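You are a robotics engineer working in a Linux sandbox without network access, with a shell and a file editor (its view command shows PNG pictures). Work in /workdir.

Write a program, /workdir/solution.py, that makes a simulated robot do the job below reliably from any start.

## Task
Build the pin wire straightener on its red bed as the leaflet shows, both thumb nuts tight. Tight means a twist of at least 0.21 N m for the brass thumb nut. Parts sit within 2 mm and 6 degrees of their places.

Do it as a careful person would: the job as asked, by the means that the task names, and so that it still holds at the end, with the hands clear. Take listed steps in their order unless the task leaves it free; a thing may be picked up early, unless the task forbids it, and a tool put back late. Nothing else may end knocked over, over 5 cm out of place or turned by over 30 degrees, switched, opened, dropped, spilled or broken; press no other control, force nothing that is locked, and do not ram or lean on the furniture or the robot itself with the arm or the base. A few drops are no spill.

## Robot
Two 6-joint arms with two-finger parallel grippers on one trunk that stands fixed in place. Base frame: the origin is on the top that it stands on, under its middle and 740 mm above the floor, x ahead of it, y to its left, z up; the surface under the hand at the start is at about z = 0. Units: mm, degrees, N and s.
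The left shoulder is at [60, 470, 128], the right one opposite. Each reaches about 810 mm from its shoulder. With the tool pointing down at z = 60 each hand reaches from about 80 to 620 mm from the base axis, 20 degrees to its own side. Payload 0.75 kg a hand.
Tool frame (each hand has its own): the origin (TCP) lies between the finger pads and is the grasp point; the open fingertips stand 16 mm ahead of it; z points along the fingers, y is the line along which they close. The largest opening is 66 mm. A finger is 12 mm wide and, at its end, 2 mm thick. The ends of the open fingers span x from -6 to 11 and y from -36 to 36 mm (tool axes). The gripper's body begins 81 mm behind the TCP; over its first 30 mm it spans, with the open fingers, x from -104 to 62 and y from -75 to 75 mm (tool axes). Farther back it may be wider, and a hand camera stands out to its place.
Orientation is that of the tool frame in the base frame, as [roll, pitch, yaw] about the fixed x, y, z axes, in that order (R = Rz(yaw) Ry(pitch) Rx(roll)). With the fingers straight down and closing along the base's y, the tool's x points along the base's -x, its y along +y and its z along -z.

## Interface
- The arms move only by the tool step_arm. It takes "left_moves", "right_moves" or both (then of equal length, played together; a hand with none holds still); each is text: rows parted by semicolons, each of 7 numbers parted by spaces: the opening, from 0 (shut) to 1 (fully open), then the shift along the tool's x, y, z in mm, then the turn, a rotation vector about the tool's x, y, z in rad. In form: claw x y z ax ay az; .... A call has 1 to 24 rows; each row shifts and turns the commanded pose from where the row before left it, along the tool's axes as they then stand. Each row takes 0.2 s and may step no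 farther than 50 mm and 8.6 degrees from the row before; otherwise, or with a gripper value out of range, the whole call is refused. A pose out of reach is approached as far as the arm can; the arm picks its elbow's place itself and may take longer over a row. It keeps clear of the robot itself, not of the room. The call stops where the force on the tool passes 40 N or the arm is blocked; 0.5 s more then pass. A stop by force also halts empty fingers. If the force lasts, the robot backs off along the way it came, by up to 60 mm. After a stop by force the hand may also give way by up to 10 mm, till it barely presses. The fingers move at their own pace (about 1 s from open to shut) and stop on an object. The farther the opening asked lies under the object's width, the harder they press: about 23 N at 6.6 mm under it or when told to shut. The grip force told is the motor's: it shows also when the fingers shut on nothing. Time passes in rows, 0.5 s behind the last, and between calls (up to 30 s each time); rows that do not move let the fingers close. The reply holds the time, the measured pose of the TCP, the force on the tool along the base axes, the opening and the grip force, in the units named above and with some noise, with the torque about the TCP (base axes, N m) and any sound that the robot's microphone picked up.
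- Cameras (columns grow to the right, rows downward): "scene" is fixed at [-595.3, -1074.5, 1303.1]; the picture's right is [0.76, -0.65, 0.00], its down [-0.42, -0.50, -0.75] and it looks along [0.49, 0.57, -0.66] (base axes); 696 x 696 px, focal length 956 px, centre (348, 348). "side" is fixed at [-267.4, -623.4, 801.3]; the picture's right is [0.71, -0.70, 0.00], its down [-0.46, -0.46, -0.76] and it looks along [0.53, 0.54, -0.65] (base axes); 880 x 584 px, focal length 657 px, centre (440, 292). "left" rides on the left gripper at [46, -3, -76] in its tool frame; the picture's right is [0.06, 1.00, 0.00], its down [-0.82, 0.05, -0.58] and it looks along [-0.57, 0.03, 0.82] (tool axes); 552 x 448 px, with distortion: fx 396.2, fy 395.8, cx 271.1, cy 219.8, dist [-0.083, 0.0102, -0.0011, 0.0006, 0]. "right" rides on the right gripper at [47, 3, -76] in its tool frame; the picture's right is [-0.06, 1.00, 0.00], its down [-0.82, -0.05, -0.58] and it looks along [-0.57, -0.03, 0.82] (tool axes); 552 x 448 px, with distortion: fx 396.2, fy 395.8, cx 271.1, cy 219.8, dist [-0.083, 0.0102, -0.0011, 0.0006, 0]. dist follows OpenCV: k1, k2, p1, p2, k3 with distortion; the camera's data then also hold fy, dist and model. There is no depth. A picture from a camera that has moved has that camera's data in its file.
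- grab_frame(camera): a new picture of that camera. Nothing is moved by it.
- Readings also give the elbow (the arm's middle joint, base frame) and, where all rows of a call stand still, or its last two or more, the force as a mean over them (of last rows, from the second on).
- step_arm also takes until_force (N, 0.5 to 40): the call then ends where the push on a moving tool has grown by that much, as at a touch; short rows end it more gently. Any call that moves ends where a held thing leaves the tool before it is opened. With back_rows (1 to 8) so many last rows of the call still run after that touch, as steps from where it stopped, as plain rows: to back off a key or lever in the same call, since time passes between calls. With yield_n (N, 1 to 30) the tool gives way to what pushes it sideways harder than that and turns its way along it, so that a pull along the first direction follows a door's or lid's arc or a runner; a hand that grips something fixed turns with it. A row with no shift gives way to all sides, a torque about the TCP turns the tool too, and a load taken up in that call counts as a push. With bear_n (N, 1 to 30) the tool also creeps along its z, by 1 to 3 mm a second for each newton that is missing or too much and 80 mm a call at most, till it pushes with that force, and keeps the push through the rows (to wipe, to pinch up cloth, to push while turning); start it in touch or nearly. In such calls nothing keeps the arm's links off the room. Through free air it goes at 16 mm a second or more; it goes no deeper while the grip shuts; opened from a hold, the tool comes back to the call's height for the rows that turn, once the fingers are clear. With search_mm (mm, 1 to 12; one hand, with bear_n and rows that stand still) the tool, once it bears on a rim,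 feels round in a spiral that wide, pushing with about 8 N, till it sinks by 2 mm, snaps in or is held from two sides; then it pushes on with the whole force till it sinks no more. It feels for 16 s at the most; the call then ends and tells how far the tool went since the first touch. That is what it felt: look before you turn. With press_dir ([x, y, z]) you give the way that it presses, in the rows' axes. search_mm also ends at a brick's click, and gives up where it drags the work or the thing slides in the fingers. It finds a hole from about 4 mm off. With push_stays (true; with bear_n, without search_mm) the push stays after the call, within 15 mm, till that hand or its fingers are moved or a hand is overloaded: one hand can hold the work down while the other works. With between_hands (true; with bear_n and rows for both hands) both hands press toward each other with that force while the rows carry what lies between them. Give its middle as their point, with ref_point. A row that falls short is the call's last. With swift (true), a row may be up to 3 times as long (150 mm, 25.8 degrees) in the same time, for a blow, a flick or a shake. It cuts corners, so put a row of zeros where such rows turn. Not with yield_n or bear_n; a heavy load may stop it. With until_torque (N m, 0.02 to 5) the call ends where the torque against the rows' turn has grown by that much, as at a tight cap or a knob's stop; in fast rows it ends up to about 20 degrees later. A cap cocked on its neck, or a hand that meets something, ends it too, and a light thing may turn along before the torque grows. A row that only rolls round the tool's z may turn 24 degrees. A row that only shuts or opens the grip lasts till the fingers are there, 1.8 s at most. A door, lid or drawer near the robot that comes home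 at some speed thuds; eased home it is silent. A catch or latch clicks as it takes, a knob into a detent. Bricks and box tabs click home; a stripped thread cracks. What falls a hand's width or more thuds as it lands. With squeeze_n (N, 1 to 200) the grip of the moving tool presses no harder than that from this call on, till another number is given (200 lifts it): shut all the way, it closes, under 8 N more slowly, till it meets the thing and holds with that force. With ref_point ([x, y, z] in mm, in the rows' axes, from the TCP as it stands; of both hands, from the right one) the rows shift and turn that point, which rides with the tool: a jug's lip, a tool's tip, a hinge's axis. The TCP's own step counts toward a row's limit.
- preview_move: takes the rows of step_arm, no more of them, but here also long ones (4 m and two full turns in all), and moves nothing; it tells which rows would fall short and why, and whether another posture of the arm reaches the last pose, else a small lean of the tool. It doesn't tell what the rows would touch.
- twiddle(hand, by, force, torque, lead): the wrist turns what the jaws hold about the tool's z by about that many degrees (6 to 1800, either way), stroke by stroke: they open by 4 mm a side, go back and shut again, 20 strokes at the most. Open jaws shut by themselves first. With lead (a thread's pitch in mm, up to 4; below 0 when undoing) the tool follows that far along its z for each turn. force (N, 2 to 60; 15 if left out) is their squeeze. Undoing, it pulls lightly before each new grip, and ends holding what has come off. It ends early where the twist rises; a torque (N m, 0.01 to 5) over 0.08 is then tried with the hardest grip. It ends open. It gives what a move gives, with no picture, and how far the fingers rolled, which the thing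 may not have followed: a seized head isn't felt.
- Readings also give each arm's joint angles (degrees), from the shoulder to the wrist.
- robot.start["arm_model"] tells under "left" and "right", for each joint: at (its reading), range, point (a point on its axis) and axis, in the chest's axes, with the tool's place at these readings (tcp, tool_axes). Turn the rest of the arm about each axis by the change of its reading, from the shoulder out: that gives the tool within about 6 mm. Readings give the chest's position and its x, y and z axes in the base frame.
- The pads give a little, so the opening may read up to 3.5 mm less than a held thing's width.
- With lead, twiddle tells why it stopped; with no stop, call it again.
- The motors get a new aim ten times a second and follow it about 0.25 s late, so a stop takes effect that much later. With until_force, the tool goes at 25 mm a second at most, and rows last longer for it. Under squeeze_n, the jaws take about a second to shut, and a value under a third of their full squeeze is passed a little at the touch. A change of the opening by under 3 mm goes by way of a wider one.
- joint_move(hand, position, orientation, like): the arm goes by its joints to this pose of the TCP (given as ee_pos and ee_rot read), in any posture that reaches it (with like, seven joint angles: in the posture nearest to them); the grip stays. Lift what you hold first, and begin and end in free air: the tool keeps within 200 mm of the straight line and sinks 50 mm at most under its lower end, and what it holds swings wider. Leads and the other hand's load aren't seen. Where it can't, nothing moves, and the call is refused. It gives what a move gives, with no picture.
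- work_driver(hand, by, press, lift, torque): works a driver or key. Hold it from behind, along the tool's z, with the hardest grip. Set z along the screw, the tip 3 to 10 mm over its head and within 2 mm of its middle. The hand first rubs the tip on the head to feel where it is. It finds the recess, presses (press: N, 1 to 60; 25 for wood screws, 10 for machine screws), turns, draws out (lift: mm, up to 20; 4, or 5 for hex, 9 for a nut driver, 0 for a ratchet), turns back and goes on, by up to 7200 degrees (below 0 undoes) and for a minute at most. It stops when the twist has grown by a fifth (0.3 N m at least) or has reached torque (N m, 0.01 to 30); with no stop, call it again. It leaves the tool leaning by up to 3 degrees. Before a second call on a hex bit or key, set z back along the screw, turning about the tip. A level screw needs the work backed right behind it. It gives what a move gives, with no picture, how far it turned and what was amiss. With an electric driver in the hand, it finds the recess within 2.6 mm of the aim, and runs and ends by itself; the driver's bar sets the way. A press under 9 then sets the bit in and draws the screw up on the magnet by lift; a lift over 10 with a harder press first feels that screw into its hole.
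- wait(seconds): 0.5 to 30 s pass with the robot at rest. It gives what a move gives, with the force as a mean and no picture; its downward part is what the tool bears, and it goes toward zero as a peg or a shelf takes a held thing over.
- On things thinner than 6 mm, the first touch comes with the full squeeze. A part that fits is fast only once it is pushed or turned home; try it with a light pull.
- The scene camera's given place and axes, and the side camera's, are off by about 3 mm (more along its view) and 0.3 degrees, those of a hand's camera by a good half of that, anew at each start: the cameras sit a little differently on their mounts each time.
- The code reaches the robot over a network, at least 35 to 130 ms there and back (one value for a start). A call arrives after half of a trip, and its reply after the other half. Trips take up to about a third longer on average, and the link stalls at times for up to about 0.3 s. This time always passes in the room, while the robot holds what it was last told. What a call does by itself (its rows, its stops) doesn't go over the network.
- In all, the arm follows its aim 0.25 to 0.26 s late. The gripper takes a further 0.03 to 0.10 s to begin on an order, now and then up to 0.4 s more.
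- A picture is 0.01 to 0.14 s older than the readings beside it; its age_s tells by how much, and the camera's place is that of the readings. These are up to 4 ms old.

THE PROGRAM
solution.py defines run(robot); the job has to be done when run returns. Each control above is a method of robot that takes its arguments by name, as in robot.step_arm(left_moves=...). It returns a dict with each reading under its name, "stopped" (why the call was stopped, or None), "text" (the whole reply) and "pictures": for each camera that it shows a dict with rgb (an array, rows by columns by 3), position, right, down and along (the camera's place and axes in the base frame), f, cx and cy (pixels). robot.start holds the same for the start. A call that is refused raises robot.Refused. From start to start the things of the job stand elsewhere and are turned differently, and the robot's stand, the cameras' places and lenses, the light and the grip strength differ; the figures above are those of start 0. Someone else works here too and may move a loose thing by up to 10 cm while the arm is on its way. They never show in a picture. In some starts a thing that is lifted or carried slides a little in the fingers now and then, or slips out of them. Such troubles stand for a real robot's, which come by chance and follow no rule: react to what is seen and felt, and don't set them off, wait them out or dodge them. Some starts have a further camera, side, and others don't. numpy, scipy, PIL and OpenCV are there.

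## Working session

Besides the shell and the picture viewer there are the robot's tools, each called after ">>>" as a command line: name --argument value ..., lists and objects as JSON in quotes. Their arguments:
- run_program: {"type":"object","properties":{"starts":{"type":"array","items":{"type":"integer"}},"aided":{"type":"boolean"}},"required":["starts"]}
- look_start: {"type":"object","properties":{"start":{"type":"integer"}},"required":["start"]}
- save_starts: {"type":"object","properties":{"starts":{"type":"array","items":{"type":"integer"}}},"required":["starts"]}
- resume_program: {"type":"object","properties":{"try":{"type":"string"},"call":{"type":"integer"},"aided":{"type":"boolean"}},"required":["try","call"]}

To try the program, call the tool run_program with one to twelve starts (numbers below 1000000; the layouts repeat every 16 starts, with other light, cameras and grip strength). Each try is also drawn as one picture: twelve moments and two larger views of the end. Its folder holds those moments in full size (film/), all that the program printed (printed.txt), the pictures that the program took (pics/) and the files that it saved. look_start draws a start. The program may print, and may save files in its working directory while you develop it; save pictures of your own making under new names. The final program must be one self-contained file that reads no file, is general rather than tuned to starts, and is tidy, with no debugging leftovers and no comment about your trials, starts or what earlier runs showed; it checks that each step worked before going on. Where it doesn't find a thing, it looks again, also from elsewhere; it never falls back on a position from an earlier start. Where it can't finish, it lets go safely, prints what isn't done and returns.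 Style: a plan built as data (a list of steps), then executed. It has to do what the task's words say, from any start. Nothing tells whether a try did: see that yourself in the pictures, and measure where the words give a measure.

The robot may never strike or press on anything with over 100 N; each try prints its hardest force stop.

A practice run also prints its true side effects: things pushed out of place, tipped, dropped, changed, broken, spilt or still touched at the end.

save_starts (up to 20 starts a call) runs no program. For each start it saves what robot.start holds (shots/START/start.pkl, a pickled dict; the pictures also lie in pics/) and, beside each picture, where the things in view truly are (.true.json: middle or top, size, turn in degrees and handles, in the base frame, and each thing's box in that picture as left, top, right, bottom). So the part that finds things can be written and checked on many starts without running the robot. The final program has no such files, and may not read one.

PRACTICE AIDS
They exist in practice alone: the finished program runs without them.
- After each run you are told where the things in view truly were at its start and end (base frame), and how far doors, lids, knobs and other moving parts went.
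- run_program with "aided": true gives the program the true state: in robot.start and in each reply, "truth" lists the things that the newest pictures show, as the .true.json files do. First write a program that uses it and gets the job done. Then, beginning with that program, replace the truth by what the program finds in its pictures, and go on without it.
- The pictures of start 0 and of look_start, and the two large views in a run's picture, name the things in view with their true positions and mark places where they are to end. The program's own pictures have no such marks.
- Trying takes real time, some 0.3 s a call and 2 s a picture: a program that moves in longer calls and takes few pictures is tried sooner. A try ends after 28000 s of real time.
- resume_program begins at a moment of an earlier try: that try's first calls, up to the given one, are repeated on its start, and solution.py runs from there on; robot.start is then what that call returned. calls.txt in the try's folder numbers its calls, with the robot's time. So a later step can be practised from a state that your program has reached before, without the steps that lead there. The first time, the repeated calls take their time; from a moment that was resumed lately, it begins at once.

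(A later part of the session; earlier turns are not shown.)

>>> run_program --starts '[96,97,98,99,100,101,102,103,106,107,108,109]' --aided true

```text
start 96: the program ran to its end; ended at 300 s after 239 calls; force stops 0; side effects: none; picture: runs/031_start96/film.png
truly, at the start (base frame, mm): roller axle middle [330.0, 374.0, 34.0], turned -90.0 degrees; brass spacer middle [195.0, 315.0, 5.0], turned -106.0 degrees; grooved roller middle [185.0, -158.0, 9.0], turned -65.0 degrees; roller axle middle [330.0, 332.0, 34.0], turned -90.0 degrees; brass spacer middle [183.0, 76.0, 5.0], turned -138.0 degrees; grooved roller middle [421.0, -298.0, 9.0], turned 11.0 degrees; roller axle middle [330.0, 290.0, 34.0], turned -90.0 degrees; brass spacer middle [80.0, 233.0, 5.0], turned -74.0 degrees; grooved roller middle [98.0, -321.0, 9.0], turned 170.0 degrees; roller axle middle [330.0, 248.0, 34.0], turned -90.0 degrees; brass spacer middle [271.0, 338.0, 5.0], turned 104.0 degrees; grooved roller middle [218.0, -348.0, 9.0], turned -75.0 degrees; roller axle middle [330.0, 206.0, 34.0], turned -90.0 degrees; brass spacer middle [345.0, 60.0, 5.0], turned -140.0 degrees; grooved roller middle [110.0, -16.0, 9.0], turned 1.0 degrees; black bridge plate middle [350.0, -280.0, 21.0], turned -90.0 degrees
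truly, at the end (base frame, mm): roller axle middle [330.0, 374.0, 34.0], turned -90.0 degrees; brass spacer middle [195.0, 315.0, 5.0], turned -106.0 degrees; grooved roller middle [185.0, -158.0, 9.0], turned -65.0 degrees; roller axle middle [330.0, 332.0, 34.0], turned -90.0 degrees; brass spacer middle [183.0, 76.0, 5.0], turned -138.0 degrees; grooved roller middle [421.0, -298.0, 9.0], turned 11.0 degrees; roller axle middle [330.0, 290.0, 34.0], turned -90.0 degrees; brass spacer middle [80.0, 233.0, 5.0], turned -74.0 degrees; grooved roller middle [98.0, -321.0, 9.0], turned 170.0 degrees; roller axle middle [330.0, 248.0, 34.0], turned -90.0 degrees; brass spacer middle [271.0, 338.0, 5.0], turned 104.0 degrees; grooved roller middle [218.0, -348.0, 9.0], turned -75.0 degrees; roller axle middle [330.0, 206.0, 34.0], turned -90.0 degrees; brass spacer middle [345.0, 60.0, 5.0], turned -140.0 degrees; grooved roller middle [110.0, -16.0, 9.0], turned 1.0 degrees; black bridge plate middle [281.0, 11.0, 51.0], turned -90.0 degrees

start 97: the program ran to its end; ended at 236 s after 173 calls; force stops 0; side effects: none; picture: runs/031_start97/film.png
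truly, at the start (base frame, mm): roller axle middle [330.0, 324.0, 34.0], turned -90.0 degrees; brass spacer middle [271.0, 144.0, 5.0], turned -109.0 degrees; grooved roller middle [101.0, -238.0, 9.0], turned 156.0 degrees; roller axle middle [330.0, 282.0, 34.0], turned -90.0 degrees; brass spacer middle [422.0, 221.0, 5.0], turned -99.0 degrees; grooved roller middle [378.0, -128.0, 9.0], turned -108.0 degrees; roller axle middle [330.0, 240.0, 34.0], turned -90.0 degrees; brass spacer middle [521.0, 268.0, 5.0], turned 171.0 degrees; grooved roller middle [156.0, -25.0, 9.0], turned -124.0 degrees; roller axle middle [330.0, 198.0, 34.0], turned -90.0 degrees; brass spacer middle [192.0, 63.0, 5.0], turned 156.0 degrees; grooved roller middle [207.0, -452.0, 9.0], turned 40.0 degrees; roller axle middle [330.0, 156.0, 34.0], turned -90.0 degrees; brass spacer middle [217.0, 170.0, 5.0], turned -12.0 degrees; grooved roller middle [163.0, -156.0, 9.0], turned 146.0 degrees; black bridge plate middle [350.0, -330.0, 21.0], turned -90.0 degrees
truly, at the end (base frame, mm): roller axle middle [330.0, 324.0, 34.0], turned -90.0 degrees; brass spacer middle [271.0, 144.0, 5.0], turned -109.0 degrees; grooved roller middle [101.0, -238.0, 9.0], turned 156.0 degrees; roller axle middle [330.0, 282.0, 34.0], turned -90.0 degrees; brass spacer middle [422.0, 221.0, 5.0], turned -99.0 degrees; grooved roller middle [378.0, -128.0, 9.0], turned -108.0 degrees; roller axle middle [330.0, 240.0, 34.0], turned -90.0 degrees; brass spacer middle [521.0, 268.0, 5.0], turned 171.0 degrees; grooved roller middle [156.0, -25.0, 9.0], turned -124.0 degrees; roller axle middle [330.0, 198.0, 34.0], turned -90.0 degrees; brass spacer middle [192.0, 63.0, 5.0], turned 156.0 degrees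; grooved roller middle [207.0, -452.0, 9.0], turned 40.0 degrees; roller axle middle [330.0, 156.0, 34.0], turned -90.0 degrees; brass spacer middle [217.0, 170.0, 5.0], turned -12.0 degrees; grooved roller middle [163.0, -156.0, 9.0], turned 146.0 degrees; black bridge plate middle [280.0, -40.0, 51.0], turned -90.0 degrees

start 98: the program ran to its end; ended at 185 s after 129 calls; force stops 0; side effects: none; picture: runs/031_start98/film.png
truly, at the start (base frame, mm): roller axle middle [380.0, 424.0, 34.0], turned -90.0 degrees; brass spacer middle [256.0, 493.0, 5.0], turned -143.0 degrees; grooved roller middle [262.0, 201.0, 9.0], turned -12.0 degrees; roller axle middle [380.0, 382.0, 34.0], turned -90.0 degrees; brass spacer middle [458.0, 102.0, 5.0], turned 75.0 degrees; grooved roller middle [279.0, -152.0, 9.0], turned 108.0 degrees; roller axle middle [380.0, 340.0, 34.0], turned -90.0 degrees; brass spacer middle [251.0, -41.0, 5.0], turned -76.0 degrees; grooved roller middle [241.0, -311.0, 9.0], turned 168.0 degrees; roller axle middle [380.0, 298.0, 34.0], turned -90.0 degrees; brass spacer middle [459.0, 47.0, 5.0], turned -143.0 degrees; grooved roller middle [181.0, -13.0, 9.0], turned 26.0 degrees; roller axle middle [380.0, 256.0, 34.0], turned -90.0 degrees; brass spacer middle [108.0, 204.0, 5.0], turned -74.0 degrees; grooved roller middle [305.0, -219.0, 9.0], turned -86.0 degrees; black bridge plate middle [400.0, -230.0, 21.0], turned -90.0 degrees
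truly, at the end (base frame, mm): roller axle middle [380.0, 424.0, 34.0], turned -90.0 degrees; brass spacer middle [256.0, 493.0, 5.0], turned -143.0 degrees; grooved roller middle [262.0, 201.0, 9.0], turned -12.0 degrees; roller axle middle [380.0, 382.0, 34.0], turned -90.0 degrees; brass spacer middle [458.0, 102.0, 5.0], turned 75.0 degrees; grooved roller middle [279.0, -152.0, 9.0], turned 108.0 degrees; roller axle middle [380.0, 340.0, 34.0], turned -90.0 degrees; brass spacer middle [251.0, -41.0, 5.0], turned -76.0 degrees; grooved roller middle [241.0, -311.0, 9.0], turned 168.0 degrees; roller axle middle [380.0, 298.0, 34.0], turned -90.0 degrees; brass spacer middle [459.0, 47.0, 5.0], turned -143.0 degrees; grooved roller middle [181.0, -13.0, 9.0], turned 26.0 degrees; roller axle middle [380.0, 256.0, 34.0], turned -90.0 degrees; brass spacer middle [108.0, 204.0, 5.0], turned -74.0 degrees; grooved roller middle [305.0, -219.0, 9.0], turned -86.0 degrees; black bridge plate middle [400.0, -230.0, 21.0], turned -90.0 degrees
Stopped because no hand can bring a bridge plate to its place. Not done: put the bridge plate at (0, 0) on the bed.

start 99: the program ran to its end; ended at 283 s after 192 calls; force stops 0; side effects: none; picture: runs/031_start99/film.png
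truly, at the start (base frame, mm): roller axle middle [380.0, 324.0, 34.0], turned -90.0 degrees; brass spacer middle [410.0, -46.0, 5.0], turned 67.0 degrees; grooved roller middle [247.0, -90.0, 9.0], turned 65.0 degrees; roller axle middle [380.0, 282.0, 34.0], turned -90.0 degrees; brass spacer middle [323.0, 200.0, 5.0], turned -126.0 degrees; grooved roller middle [129.0, -172.0, 9.0], turned -170.0 degrees; roller axle middle [380.0, 240.0, 34.0], turned -90.0 degrees; brass spacer middle [238.0, 303.0, 5.0], turned 29.0 degrees; grooved roller middle [421.0, -102.0, 9.0], turned 57.0 degrees; roller axle middle [380.0, 198.0, 34.0], turned -90.0 degrees; brass spacer middle [263.0, 53.0, 5.0], turned -25.0 degrees; grooved roller middle [541.0, -357.0, 9.0], turned -178.0 degrees; roller axle middle [380.0, 156.0, 34.0], turned -90.0 degrees; brass spacer middle [103.0, 225.0, 5.0], turned -165.0 degrees; grooved roller middle [62.0, -295.0, 9.0], turned -96.0 degrees; black bridge plate middle [400.0, -330.0, 21.0], turned -90.0 degrees
truly, at the end (base frame, mm): roller axle middle [380.0, 324.0, 34.0], turned -90.0 degrees; brass spacer middle [410.0, -46.0, 5.0], turned 67.0 degrees; grooved roller middle [247.0, -90.0, 9.0], turned 65.0 degrees; roller axle middle [380.0, 282.0, 34.0], turned -90.0 degrees; brass spacer middle [323.0, 200.0, 5.0], turned -126.0 degrees; grooved roller middle [129.0, -172.0, 9.0], turned -170.0 degrees; roller axle middle [380.0, 240.0, 34.0], turned -90.0 degrees; brass spacer middle [238.0, 303.0, 5.0], turned 29.0 degrees; grooved roller middle [421.0, -102.0, 9.0], turned 57.0 degrees; roller axle middle [380.0, 198.0, 34.0], turned -90.0 degrees; brass spacer middle [263.0, 53.0, 5.0], turned -25.0 degrees; grooved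 roller middle [541.0, -357.0, 9.0], turned -178.0 degrees; roller axle middle [380.0, 156.0, 34.0], turned -90.0 degrees; brass spacer middle [103.0, 225.0, 5.0], turned -165.0 degrees; grooved roller middle [62.0, -295.0, 9.0], turned -96.0 degrees; black bridge plate middle [409.0, -277.0, 20.0], turned -90.0 degrees
Stopped because no hand can bring a bridge plate to its place. Not done: put the bridge plate at (0, 0) on the bed.

start 100: the program ran to its end; ended at 240 s after 168 calls; force stops 0; side effects: none; picture: runs/031_start100/film.png
truly, at the start (base frame, mm): roller axle middle [380.0, 374.0, 34.0], turned -90.0 degrees; brass spacer middle [262.0, 135.0, 5.0], turned 112.0 degrees; grooved roller middle [336.0, -408.0, 9.0], turned -85.0 degrees; roller axle middle [380.0, 332.0, 34.0], turned -90.0 degrees; brass spacer middle [115.0, 186.0, 5.0], turned -49.0 degrees; grooved roller middle [241.0, -200.0, 9.0], turned -64.0 degrees; roller axle middle [380.0, 290.0, 34.0], turned -90.0 degrees; brass spacer middle [226.0, 221.0, 5.0], turned -137.0 degrees; grooved roller middle [112.0, -78.0, 9.0], turned -153.0 degrees; roller axle middle [380.0, 248.0, 34.0], turned -90.0 degrees; brass spacer middle [337.0, 230.0, 5.0], turned 16.0 degrees; grooved roller middle [249.0, 25.0, 9.0], turned 130.0 degrees; roller axle middle [380.0, 206.0, 34.0], turned -90.0 degrees; brass spacer middle [306.0, 291.0, 5.0], turned -134.0 degrees; grooved roller middle [314.0, -173.0, 9.0], turned 2.0 degrees; black bridge plate middle [400.0, -280.0, 21.0], turned -90.0 degrees
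truly, at the end (base frame, mm): roller axle middle [380.0, 374.0, 34.0], turned -90.0 degrees; brass spacer middle [262.0, 135.0, 5.0], turned 112.0 degrees; grooved roller middle [336.0, -408.0, 9.0], turned -85.0 degrees; roller axle middle [380.0, 332.0, 34.0], turned -90.0 degrees; brass spacer middle [115.0, 186.0, 5.0], turned -49.0 degrees; grooved roller middle [241.0, -200.0, 9.0], turned -64.0 degrees; roller axle middle [380.0, 290.0, 34.0], turned -90.0 degrees; brass spacer middle [226.0, 221.0, 5.0], turned -137.0 degrees; grooved roller middle [112.0, -78.0, 9.0], turned -153.0 degrees; roller axle middle [380.0, 248.0, 34.0], turned -90.0 degrees; brass spacer middle [337.0, 230.0, 5.0], turned 16.0 degrees; grooved roller middle [249.0, 25.0, 9.0], turned 130.0 degrees; roller axle middle [380.0, 206.0, 34.0], turned -90.0 degrees; brass spacer middle [306.0, 291.0, 5.0], turned -134.0 degrees; grooved roller middle [314.0, -173.0, 9.0], turned 2.0 degrees; black bridge plate middle [407.0, -203.0, 17.0], turned -90.0 degrees
Stopped because no hand can bring a bridge plate to its place. Not done: put the bridge plate at (0, 0) on the bed.

start 101: the program ran to its end; ended at 254 s after 179 calls; force stops 0; side effects: none; picture: runs/031_start101/film.png
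truly, at the start (base frame, mm): roller axle middle [380.0, 474.0, 34.0], turned -90.0 degrees; brass spacer middle [416.0, 345.0, 5.0], turned -18.0 degrees; grooved roller middle [174.0, 153.0, 9.0], turned -57.0 degrees; roller axle middle [380.0, 432.0, 34.0], turned -90.0 degrees; brass spacer middle [398.0, 258.0, 5.0], turned 130.0 degrees; grooved roller middle [179.0, -105.0, 9.0], turned -38.0 degrees; roller axle middle [380.0, 390.0, 34.0], turned -90.0 degrees; brass spacer middle [58.0, 187.0, 5.0], turned 1.0 degrees; grooved roller middle [171.0, -292.0, 9.0], turned 103.0 degrees; roller axle middle [380.0, 348.0, 34.0], turned -90.0 degrees; brass spacer middle [236.0, 323.0, 5.0], turned -61.0 degrees; grooved roller middle [186.0, -186.0, 9.0], turned 91.0 degrees; roller axle middle [380.0, 306.0, 34.0], turned -90.0 degrees; brass spacer middle [453.0, 82.0, 5.0], turned 49.0 degrees; grooved roller middle [295.0, -162.0, 9.0], turned -48.0 degrees; black bridge plate middle [400.0, -180.0, 21.0], turned -90.0 degrees
truly, at the end (base frame, mm): roller axle middle [380.0, 474.0, 34.0], turned -90.0 degrees; brass spacer middle [416.0, 345.0, 5.0], turned -18.0 degrees; grooved roller middle [174.0, 153.0, 9.0], turned -57.0 degrees; roller axle middle [380.0, 432.0, 34.0], turned -90.0 degrees; brass spacer middle [398.0, 258.0, 5.0], turned 130.0 degrees; grooved roller middle [179.0, -105.0, 9.0], turned -38.0 degrees; roller axle middle [380.0, 390.0, 34.0], turned -90.0 degrees; brass spacer middle [58.0, 187.0, 5.0], turned 1.0 degrees; grooved roller middle [171.0, -292.0, 9.0], turned 103.0 degrees; roller axle middle [380.0, 348.0, 34.0], turned -90.0 degrees; brass spacer middle [236.0, 323.0, 5.0], turned -61.0 degrees; grooved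 roller middle [186.0, -186.0, 9.0], turned 91.0 degrees; roller axle middle [380.0, 306.0, 34.0], turned -90.0 degrees; brass spacer middle [453.0, 82.0, 5.0], turned 49.0 degrees; grooved roller middle [274.0, -155.0, 9.0], turned -52.0 degrees; black bridge plate middle [327.0, -127.0, 14.0], turned -109.0 degrees
Stopped because the bridge plate is not where it was. Not done: put the bridge plate at (0, 0) on the bed.

start 102: the program ran to its end; ended at 343 s after 265 calls; force stops 0; side effects: none; picture: runs/031_start102/film.png
truly, at the start (base frame, mm): roller axle middle [330.0, 324.0, 34.0], turned -90.0 degrees; brass spacer middle [361.0, 302.0, 5.0], turned -179.0 degrees; grooved roller middle [158.0, -83.0, 9.0], turned 54.0 degrees; roller axle middle [330.0, 282.0, 34.0], turned -90.0 degrees; brass spacer middle [195.0, 104.0, 5.0], turned 128.0 degrees; grooved roller middle [150.0, -159.0, 9.0], turned 35.0 degrees; roller axle middle [330.0, 240.0, 34.0], turned -90.0 degrees; brass spacer middle [205.0, 289.0, 5.0], turned 120.0 degrees; grooved roller middle [57.0, -267.0, 9.0], turned -173.0 degrees; roller axle middle [330.0, 198.0, 34.0], turned -90.0 degrees; brass spacer middle [58.0, 96.0, 5.0], turned -151.0 degrees; grooved roller middle [496.0, -258.0, 9.0], turned -175.0 degrees; roller axle middle [330.0, 156.0, 34.0], turned -90.0 degrees; brass spacer middle [376.0, 128.0, 5.0], turned -60.0 degrees; grooved roller middle [180.0, -268.0, 9.0], turned -152.0 degrees; black bridge plate middle [350.0, -330.0, 21.0], turned -90.0 degrees
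truly, at the end (base frame, mm): roller axle middle [330.0, 324.0, 34.0], turned -90.0 degrees; brass spacer middle [361.0, 302.0, 5.0], turned -179.0 degrees; grooved roller middle [158.0, -83.0, 9.0], turned 54.0 degrees; roller axle middle [330.0, 282.0, 34.0], turned -90.0 degrees; brass spacer middle [195.0, 104.0, 5.0], turned 128.0 degrees; grooved roller middle [150.0, -159.0, 9.0], turned 35.0 degrees; roller axle middle [330.0, 240.0, 34.0], turned -90.0 degrees; brass spacer middle [205.0, 289.0, 5.0], turned 120.0 degrees; grooved roller middle [57.0, -267.0, 9.0], turned -173.0 degrees; roller axle middle [330.0, 198.0, 34.0], turned -90.0 degrees; brass spacer middle [58.0, 96.0, 5.0], turned -151.0 degrees; grooved roller middle [496.0, -258.0, 9.0], turned -175.0 degrees; roller axle middle [330.0, 156.0, 34.0], turned -90.0 degrees; brass spacer middle [376.0, 128.0, 5.0], turned -60.0 degrees; grooved roller middle [180.0, -268.0, 9.0], turned -152.0 degrees; black bridge plate middle [280.0, -40.0, 51.0], turned -90.0 degrees

start 103: the program ran to its end; ended at 293 s after 228 calls; force stops 0; side effects: none; picture: runs/031_start103/film.png
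truly, at the start (base frame, mm): roller axle middle [330.0, 324.0, 34.0], turned -90.0 degrees; brass spacer middle [398.0, 63.0, 5.0], turned -50.0 degrees; grooved roller middle [412.0, -36.0, 9.0], turned -88.0 degrees; roller axle middle [330.0, 282.0, 34.0], turned -90.0 degrees; brass spacer middle [107.0, 208.0, 5.0], turned -130.0 degrees; grooved roller middle [33.0, -98.0, 9.0], turned 163.0 degrees; roller axle middle [330.0, 240.0, 34.0], turned -90.0 degrees; brass spacer middle [171.0, -104.0, 5.0], turned 59.0 degrees; grooved roller middle [235.0, -273.0, 9.0], turned 117.0 degrees; roller axle middle [330.0, 198.0, 34.0], turned -90.0 degrees; brass spacer middle [272.0, 385.0, 5.0], turned -5.0 degrees; grooved roller middle [389.0, -108.0, 9.0], turned -36.0 degrees; roller axle middle [330.0, 156.0, 34.0], turned -90.0 degrees; brass spacer middle [187.0, -156.0, 5.0], turned -29.0 degrees; grooved roller middle [193.0, -402.0, 9.0], turned -137.0 degrees; black bridge plate middle [350.0, -330.0, 21.0], turned -90.0 degrees
truly, at the end (base frame, mm): roller axle middle [330.0, 324.0, 34.0], turned -90.0 degrees; brass spacer middle [398.0, 63.0, 5.0], turned -50.0 degrees; grooved roller middle [412.0, -36.0, 9.0], turned -88.0 degrees; roller axle middle [330.0, 282.0, 34.0], turned -90.0 degrees; brass spacer middle [107.0, 208.0, 5.0], turned -130.0 degrees; grooved roller middle [33.0, -98.0, 9.0], turned 163.0 degrees; roller axle middle [330.0, 240.0, 34.0], turned -90.0 degrees; brass spacer middle [171.0, -104.0, 5.0], turned 59.0 degrees; grooved roller middle [235.0, -273.0, 9.0], turned 117.0 degrees; roller axle middle [330.0, 198.0, 34.0], turned -90.0 degrees; brass spacer middle [272.0, 385.0, 5.0], turned -5.0 degrees; grooved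 roller middle [389.0, -108.0, 9.0], turned -36.0 degrees; roller axle middle [330.0, 156.0, 34.0], turned -90.0 degrees; brass spacer middle [187.0, -156.0, 5.0], turned -29.0 degrees; grooved roller middle [193.0, -402.0, 9.0], turned -137.0 degrees; black bridge plate middle [280.0, -41.0, 51.0], turned -90.0 degrees

start 106: the program ran to its end; ended at 229 s after 197 calls; force stops 0; side effects: none; picture: runs/031_start106/film.png
truly, at the start (base frame, mm): roller axle middle [380.0, 324.0, 34.0], turned -90.0 degrees; brass spacer middle [354.0, 110.0, 5.0], turned -43.0 degrees; grooved roller middle [153.0, 4.0, 9.0], turned -82.0 degrees; roller axle middle [380.0, 282.0, 34.0], turned -90.0 degrees; brass spacer middle [277.0, 202.0, 5.0], turned 49.0 degrees; grooved roller middle [179.0, -98.0, 9.0], turned 101.0 degrees; roller axle middle [380.0, 240.0, 34.0], turned -90.0 degrees; brass spacer middle [418.0, 159.0, 5.0], turned -81.0 degrees; grooved roller middle [229.0, -295.0, 9.0], turned -12.0 degrees; roller axle middle [380.0, 198.0, 34.0], turned -90.0 degrees; brass spacer middle [262.0, -135.0, 5.0], turned -66.0 degrees; grooved roller middle [324.0, -278.0, 9.0], turned 89.0 degrees; roller axle middle [380.0, 156.0, 34.0], turned -90.0 degrees; brass spacer middle [201.0, 179.0, 5.0], turned -77.0 degrees; grooved roller middle [485.0, -306.0, 9.0], turned 84.0 degrees; black bridge plate middle [400.0, -330.0, 21.0], turned -90.0 degrees
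truly, at the end (base frame, mm): roller axle middle [380.0, 324.0, 34.0], turned -90.0 degrees; brass spacer middle [354.0, 110.0, 5.0], turned -43.0 degrees; grooved roller middle [153.0, 4.0, 9.0], turned -82.0 degrees; roller axle middle [380.0, 282.0, 34.0], turned -90.0 degrees; brass spacer middle [277.0, 202.0, 5.0], turned 49.0 degrees; grooved roller middle [179.0, -98.0, 9.0], turned 101.0 degrees; roller axle middle [380.0, 240.0, 34.0], turned -90.0 degrees; brass spacer middle [418.0, 159.0, 5.0], turned -81.0 degrees; grooved roller middle [229.0, -295.0, 9.0], turned -12.0 degrees; roller axle middle [380.0, 198.0, 34.0], turned -90.0 degrees; brass spacer middle [262.0, -135.0, 5.0], turned -66.0 degrees; grooved roller middle [324.0, -278.0, 9.0], turned 89.0 degrees; roller axle middle [380.0, 156.0, 34.0], turned -90.0 degrees; brass spacer middle [201.0, 179.0, 5.0], turned -77.0 degrees; grooved roller middle [485.0, -306.0, 9.0], turned 84.0 degrees; black bridge plate middle [330.0, -40.0, 51.0], turned -90.0 degrees

start 107: the program ran to its end; ended at 263 s after 188 calls; force stops 0; side effects: none; picture: runs/031_start107/film.png
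truly, at the start (base frame, mm): roller axle middle [330.0, 324.0, 34.0], turned -90.0 degrees; brass spacer middle [150.0, -16.0, 5.0], turned -18.0 degrees; grooved roller middle [407.0, -150.0, 9.0], turned -87.0 degrees; roller axle middle [330.0, 282.0, 34.0], turned -90.0 degrees; brass spacer middle [351.0, 70.0, 5.0], turned -53.0 degrees; grooved roller middle [465.0, -300.0, 9.0], turned -132.0 degrees; roller axle middle [330.0, 240.0, 34.0], turned -90.0 degrees; brass spacer middle [248.0, 232.0, 5.0], turned 55.0 degrees; grooved roller middle [231.0, -328.0, 9.0], turned 58.0 degrees; roller axle middle [330.0, 198.0, 34.0], turned -90.0 degrees; brass spacer middle [199.0, 154.0, 5.0], turned -120.0 degrees; grooved roller middle [155.0, 67.0, 9.0], turned 63.0 degrees; roller axle middle [330.0, 156.0, 34.0], turned -90.0 degrees; brass spacer middle [290.0, 110.0, 5.0], turned -48.0 degrees; grooved roller middle [136.0, -187.0, 9.0], turned 34.0 degrees; black bridge plate middle [350.0, -330.0, 21.0], turned -90.0 degrees
truly, at the end (base frame, mm): roller axle middle [330.0, 324.0, 34.0], turned -90.0 degrees; brass spacer middle [150.0, -16.0, 5.0], turned -18.0 degrees; grooved roller middle [407.0, -150.0, 9.0], turned -87.0 degrees; roller axle middle [330.0, 282.0, 34.0], turned -90.0 degrees; brass spacer middle [351.0, 70.0, 5.0], turned -53.0 degrees; grooved roller middle [465.0, -300.0, 9.0], turned -132.0 degrees; roller axle middle [330.0, 240.0, 34.0], turned -90.0 degrees; brass spacer middle [248.0, 232.0, 5.0], turned 55.0 degrees; grooved roller middle [231.0, -328.0, 9.0], turned 58.0 degrees; roller axle middle [330.0, 198.0, 34.0], turned -90.0 degrees; brass spacer middle [199.0, 154.0, 5.0], turned -120.0 degrees; grooved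 roller middle [155.0, 67.0, 9.0], turned 63.0 degrees; roller axle middle [330.0, 156.0, 34.0], turned -90.0 degrees; brass spacer middle [290.0, 110.0, 5.0], turned -48.0 degrees; grooved roller middle [136.0, -187.0, 9.0], turned 34.0 degrees; black bridge plate middle [280.0, -39.0, 51.0], turned -90.0 degrees

start 108: the program ran to its end; ended at 248 s after 210 calls; force stops 0; side effects: none; picture: runs/031_start108/film.png
truly, at the start (base frame, mm): roller axle middle [380.0, 324.0, 34.0], turned -90.0 degrees; brass spacer middle [262.0, -32.0, 5.0], turned 92.0 degrees; grooved roller middle [197.0, -222.0, 9.0], turned 115.0 degrees; roller axle middle [380.0, 282.0, 34.0], turned -90.0 degrees; brass spacer middle [313.0, 229.0, 5.0], turned 98.0 degrees; grooved roller middle [281.0, -473.0, 9.0], turned 29.0 degrees; roller axle middle [380.0, 240.0, 34.0], turned -90.0 degrees; brass spacer middle [401.0, -46.0, 5.0], turned 164.0 degrees; grooved roller middle [493.0, -411.0, 9.0], turned 42.0 degrees; roller axle middle [380.0, 198.0, 34.0], turned -90.0 degrees; brass spacer middle [425.0, 104.0, 5.0], turned 119.0 degrees; grooved roller middle [31.0, -326.0, 9.0], turned 56.0 degrees; roller axle middle [380.0, 156.0, 34.0], turned -90.0 degrees; brass spacer middle [450.0, -70.0, 5.0], turned 64.0 degrees; grooved roller middle [166.0, -360.0, 9.0], turned -127.0 degrees; black bridge plate middle [400.0, -330.0, 21.0], turned -90.0 degrees
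truly, at the end (base frame, mm): roller axle middle [380.0, 324.0, 34.0], turned -90.0 degrees; brass spacer middle [262.0, -32.0, 5.0], turned 92.0 degrees; grooved roller middle [197.0, -222.0, 9.0], turned 115.0 degrees; roller axle middle [380.0, 282.0, 34.0], turned -90.0 degrees; brass spacer middle [313.0, 229.0, 5.0], turned 98.0 degrees; grooved roller middle [281.0, -473.0, 9.0], turned 29.0 degrees; roller axle middle [380.0, 240.0, 34.0], turned -90.0 degrees; brass spacer middle [401.0, -46.0, 5.0], turned 164.0 degrees; grooved roller middle [493.0, -411.0, 9.0], turned 42.0 degrees; roller axle middle [380.0, 198.0, 34.0], turned -90.0 degrees; brass spacer middle [425.0, 104.0, 5.0], turned 119.0 degrees; grooved roller middle [31.0, -326.0, 9.0], turned 56.0 degrees; roller axle middle [380.0, 156.0, 34.0], turned -90.0 degrees; brass spacer middle [450.0, -70.0, 5.0], turned 64.0 degrees; grooved roller middle [166.0, -360.0, 9.0], turned -127.0 degrees; black bridge plate middle [329.0, -40.0, 51.0], turned -90.0 degrees

start 109: the program ran to its end; ended at 308 s after 242 calls; force stops 0; side effects: none; picture: runs/031_start109/film.png
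truly, at the start (base frame, mm): roller axle middle [380.0, 574.0, 34.0], turned -90.0 degrees; brass spacer middle [553.0, 441.0, 5.0], turned -59.0 degrees; grooved roller middle [208.0, -190.0, 9.0], turned 19.0 degrees; roller axle middle [380.0, 532.0, 34.0], turned -90.0 degrees; brass spacer middle [280.0, 434.0, 5.0], turned 30.0 degrees; grooved roller middle [326.0, -39.0, 9.0], turned 105.0 degrees; roller axle middle [380.0, 490.0, 34.0], turned -90.0 degrees; brass spacer middle [267.0, 312.0, 5.0], turned -112.0 degrees; grooved roller middle [297.0, -134.0, 9.0], turned -37.0 degrees; roller axle middle [380.0, 448.0, 34.0], turned -90.0 degrees; brass spacer middle [252.0, 494.0, 5.0], turned -41.0 degrees; grooved roller middle [250.0, 109.0, 9.0], turned -22.0 degrees; roller axle middle [380.0, 406.0, 34.0], turned -90.0 degrees; brass spacer middle [445.0, 387.0, 5.0], turned 32.0 degrees; grooved roller middle [45.0, 158.0, 9.0], turned 158.0 degrees; black bridge plate middle [400.0, -80.0, 21.0], turned -90.0 degrees
truly, at the end (base frame, mm): roller axle middle [380.0, 574.0, 34.0], turned -90.0 degrees; brass spacer middle [553.0, 441.0, 5.0], turned -59.0 degrees; grooved roller middle [208.0, -190.0, 9.0], turned 19.0 degrees; roller axle middle [380.0, 532.0, 34.0], turned -90.0 degrees; brass spacer middle [280.0, 434.0, 5.0], turned 30.0 degrees; grooved roller middle [326.0, -39.0, 9.0], turned 105.0 degrees; roller axle middle [380.0, 490.0, 34.0], turned -90.0 degrees; brass spacer middle [267.0, 312.0, 5.0], turned -112.0 degrees; grooved roller middle [304.0, -140.0, 9.0], turned -46.0 degrees; roller axle middle [380.0, 448.0, 34.0], turned -90.0 degrees; brass spacer middle [252.0, 494.0, 5.0], turned -41.0 degrees; grooved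 roller middle [250.0, 109.0, 9.0], turned -22.0 degrees; roller axle middle [380.0, 406.0, 34.0], turned -90.0 degrees; brass spacer middle [445.0, 387.0, 5.0], turned 32.0 degrees; grooved roller middle [45.0, 158.0, 9.0], turned 158.0 degrees; black bridge plate middle [331.0, 209.0, 51.0], turned -90.0 degrees
```

```bash
cd /workdir && ls && wc -l src/*.py
```

```text
__pycache__
axle_cases.pkl
build.sh
cal1.py
cal2.py
cal3.py
cal4.py
cal5.py
cal6.py
cal7.py
cal8.py
clean.py
dev
ed.py
fr1.py
fr2.py
fr3.py
kin0.py
lm.pkl
mk.sh
mont.py
obs_003_start0.pkl
obs_003_start4.pkl
obs_003_start9.pkl
old
pics
runs
shots
sol.py
solution.py
src
start0
top.py
v
   179 src/10_core.py
   158 src/15_view.py
   238 src/20_arm.py
   354 src/35_find.py
    65 src/37_calib.py
   281 src/40_bench.py
   371 src/50_survey.py
   566 src/60_build.py
    16 src/70_run.py
  2228 total
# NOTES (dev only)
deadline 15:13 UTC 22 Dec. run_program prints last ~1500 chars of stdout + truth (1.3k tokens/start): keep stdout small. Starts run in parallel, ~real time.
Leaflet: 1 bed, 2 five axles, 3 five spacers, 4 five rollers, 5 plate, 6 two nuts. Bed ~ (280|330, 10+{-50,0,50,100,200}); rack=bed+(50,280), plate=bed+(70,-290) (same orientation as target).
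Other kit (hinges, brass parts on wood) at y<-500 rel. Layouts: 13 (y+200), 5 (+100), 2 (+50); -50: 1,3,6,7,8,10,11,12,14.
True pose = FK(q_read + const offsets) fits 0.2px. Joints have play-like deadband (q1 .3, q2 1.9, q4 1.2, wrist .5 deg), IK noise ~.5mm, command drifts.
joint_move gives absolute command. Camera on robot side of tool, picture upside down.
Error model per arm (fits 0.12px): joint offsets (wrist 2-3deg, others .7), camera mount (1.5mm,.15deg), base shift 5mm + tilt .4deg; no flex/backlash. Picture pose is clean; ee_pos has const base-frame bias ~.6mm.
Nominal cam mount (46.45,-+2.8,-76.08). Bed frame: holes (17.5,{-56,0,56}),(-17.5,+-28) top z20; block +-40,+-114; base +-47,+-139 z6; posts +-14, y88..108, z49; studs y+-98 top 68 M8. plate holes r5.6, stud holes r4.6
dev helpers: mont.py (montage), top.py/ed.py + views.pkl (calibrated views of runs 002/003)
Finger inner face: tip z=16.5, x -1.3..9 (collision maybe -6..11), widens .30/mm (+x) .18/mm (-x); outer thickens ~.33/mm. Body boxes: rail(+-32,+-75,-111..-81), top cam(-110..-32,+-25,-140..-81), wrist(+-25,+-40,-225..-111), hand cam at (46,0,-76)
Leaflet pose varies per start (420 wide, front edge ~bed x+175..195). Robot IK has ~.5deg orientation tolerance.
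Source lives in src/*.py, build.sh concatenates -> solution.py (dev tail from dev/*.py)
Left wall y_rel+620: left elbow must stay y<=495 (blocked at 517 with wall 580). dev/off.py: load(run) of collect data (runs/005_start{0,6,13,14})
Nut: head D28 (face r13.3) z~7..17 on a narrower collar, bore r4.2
files >40MB are lost on restart. dev/harness.py (LOG, keep_view, checkpoint/restore), build: ./build.sh dev/harness.py dev/t_all.py
030 (=029 test): 11/12; 157 plate left high yet confirmed. solution.py restored to clean_028
031: plate check from across the bed (covers_bed); dev/t_plate2.py (flags _DROP,_QUICK): plate only, drop + hang. DEV build; MUST end with a clean run
```

```bash
cd /workdir && cat dev/plog.sh; cat dev/t_plate2.py; ls tries 2>/dev/null | tail -15; ls runs 2>/dev/null | tail -15
```

```text
#!/bin/bash
# plog.sh run_startN: the plate's log in short
awk '/STEP put the bridge/{p=1} /STEP put the thumb/{p=0} p' /workdir/runs/$1/out.txt | grep -v "centre\|swing" | cut -c1-140 | awk '/sink/{last=$0; next} {if(last && $0!~/STEP|grip/)print last; last=""; print}'
# dev only: the plate is dropped in its first carry, and then let go while it hangs on a stud
_k=int(os.getcwd().split('start')[-1]); _lp=Fitter.lower_plate; _first=[True]; _guide=guide
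def _lp2(b,arm,step,seat):
    if not _first[0]: return _lp(b,arm,step,seat)
    _first[0]=False; mode=_k%2; LOG('INJECT hang',mode)
    pivot=shift([0,98*(1 if mode else -1),0])
    globals()['guide']=lambda held,seat,aside=(0,0):_guide(held,seat@pivot@turn('z',(0.9 if mode else 1.2)*(-1)**(_k//2))@inverse(pivot))
    ease=arm.ease
    def ease2(*a):
        ease(*a); raise Trouble('injected let-go')
    arm.ease=ease2
    try: return _lp(b,arm,step,seat)
    finally: globals()['guide']=_guide; del arm.ease
Fitter.lower_plate=_lp2
_send=Arm.send; _swing=Scout.swing; _in=[False]; _armed=[_DROP]
def _swing2(b,arm,pose):
    _in[0]=True
    try: return _swing(b,arm,pose)
    finally: _in[0]=False
def _send2(a,aims,**o):
    if not(_armed[0] and _in[0] and a.held and a.held.kind is PLATE and len(aims)>=5): return _send(a,aims,**o)
    _armed[0]=False; aims=np.array(aims)[:24]; k=3+_k%8; part=aims[:k+4]
    (key,text),=a._rows(part).items(); rows=[r.split() for r in text.split(';')]
    for r in rows[k:]: r[0]='1'
    a._take_reply(a.robot.step_arm(**{key:';'.join(map(' '.join,rows))}),part); a.set_opening(0); a.rest(2)
    LOG('INJECT',a.held.kind.name,k,len(aims),a.pose[:3,3],a.width); a.reply['stopped']='injected'
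    a.robot.grab_frame(camera='scene'); LOG('TRUTH',[t for t in a.robot.truth or [] if 'bridge' in t['name']]); return a.reply
Arm.send,Scout.swing=_send2,_swing2
if _QUICK:
    _plan=make_plan
    def make_plan(): return [s for s in _plan() if s.kind is PLATE]
030_start157
030_start158
030_start159
031_start100
031_start101
031_start102
031_start103
031_start106
031_start107
031_start108
031_start109
031_start96
031_start97
031_start98
031_start99
```

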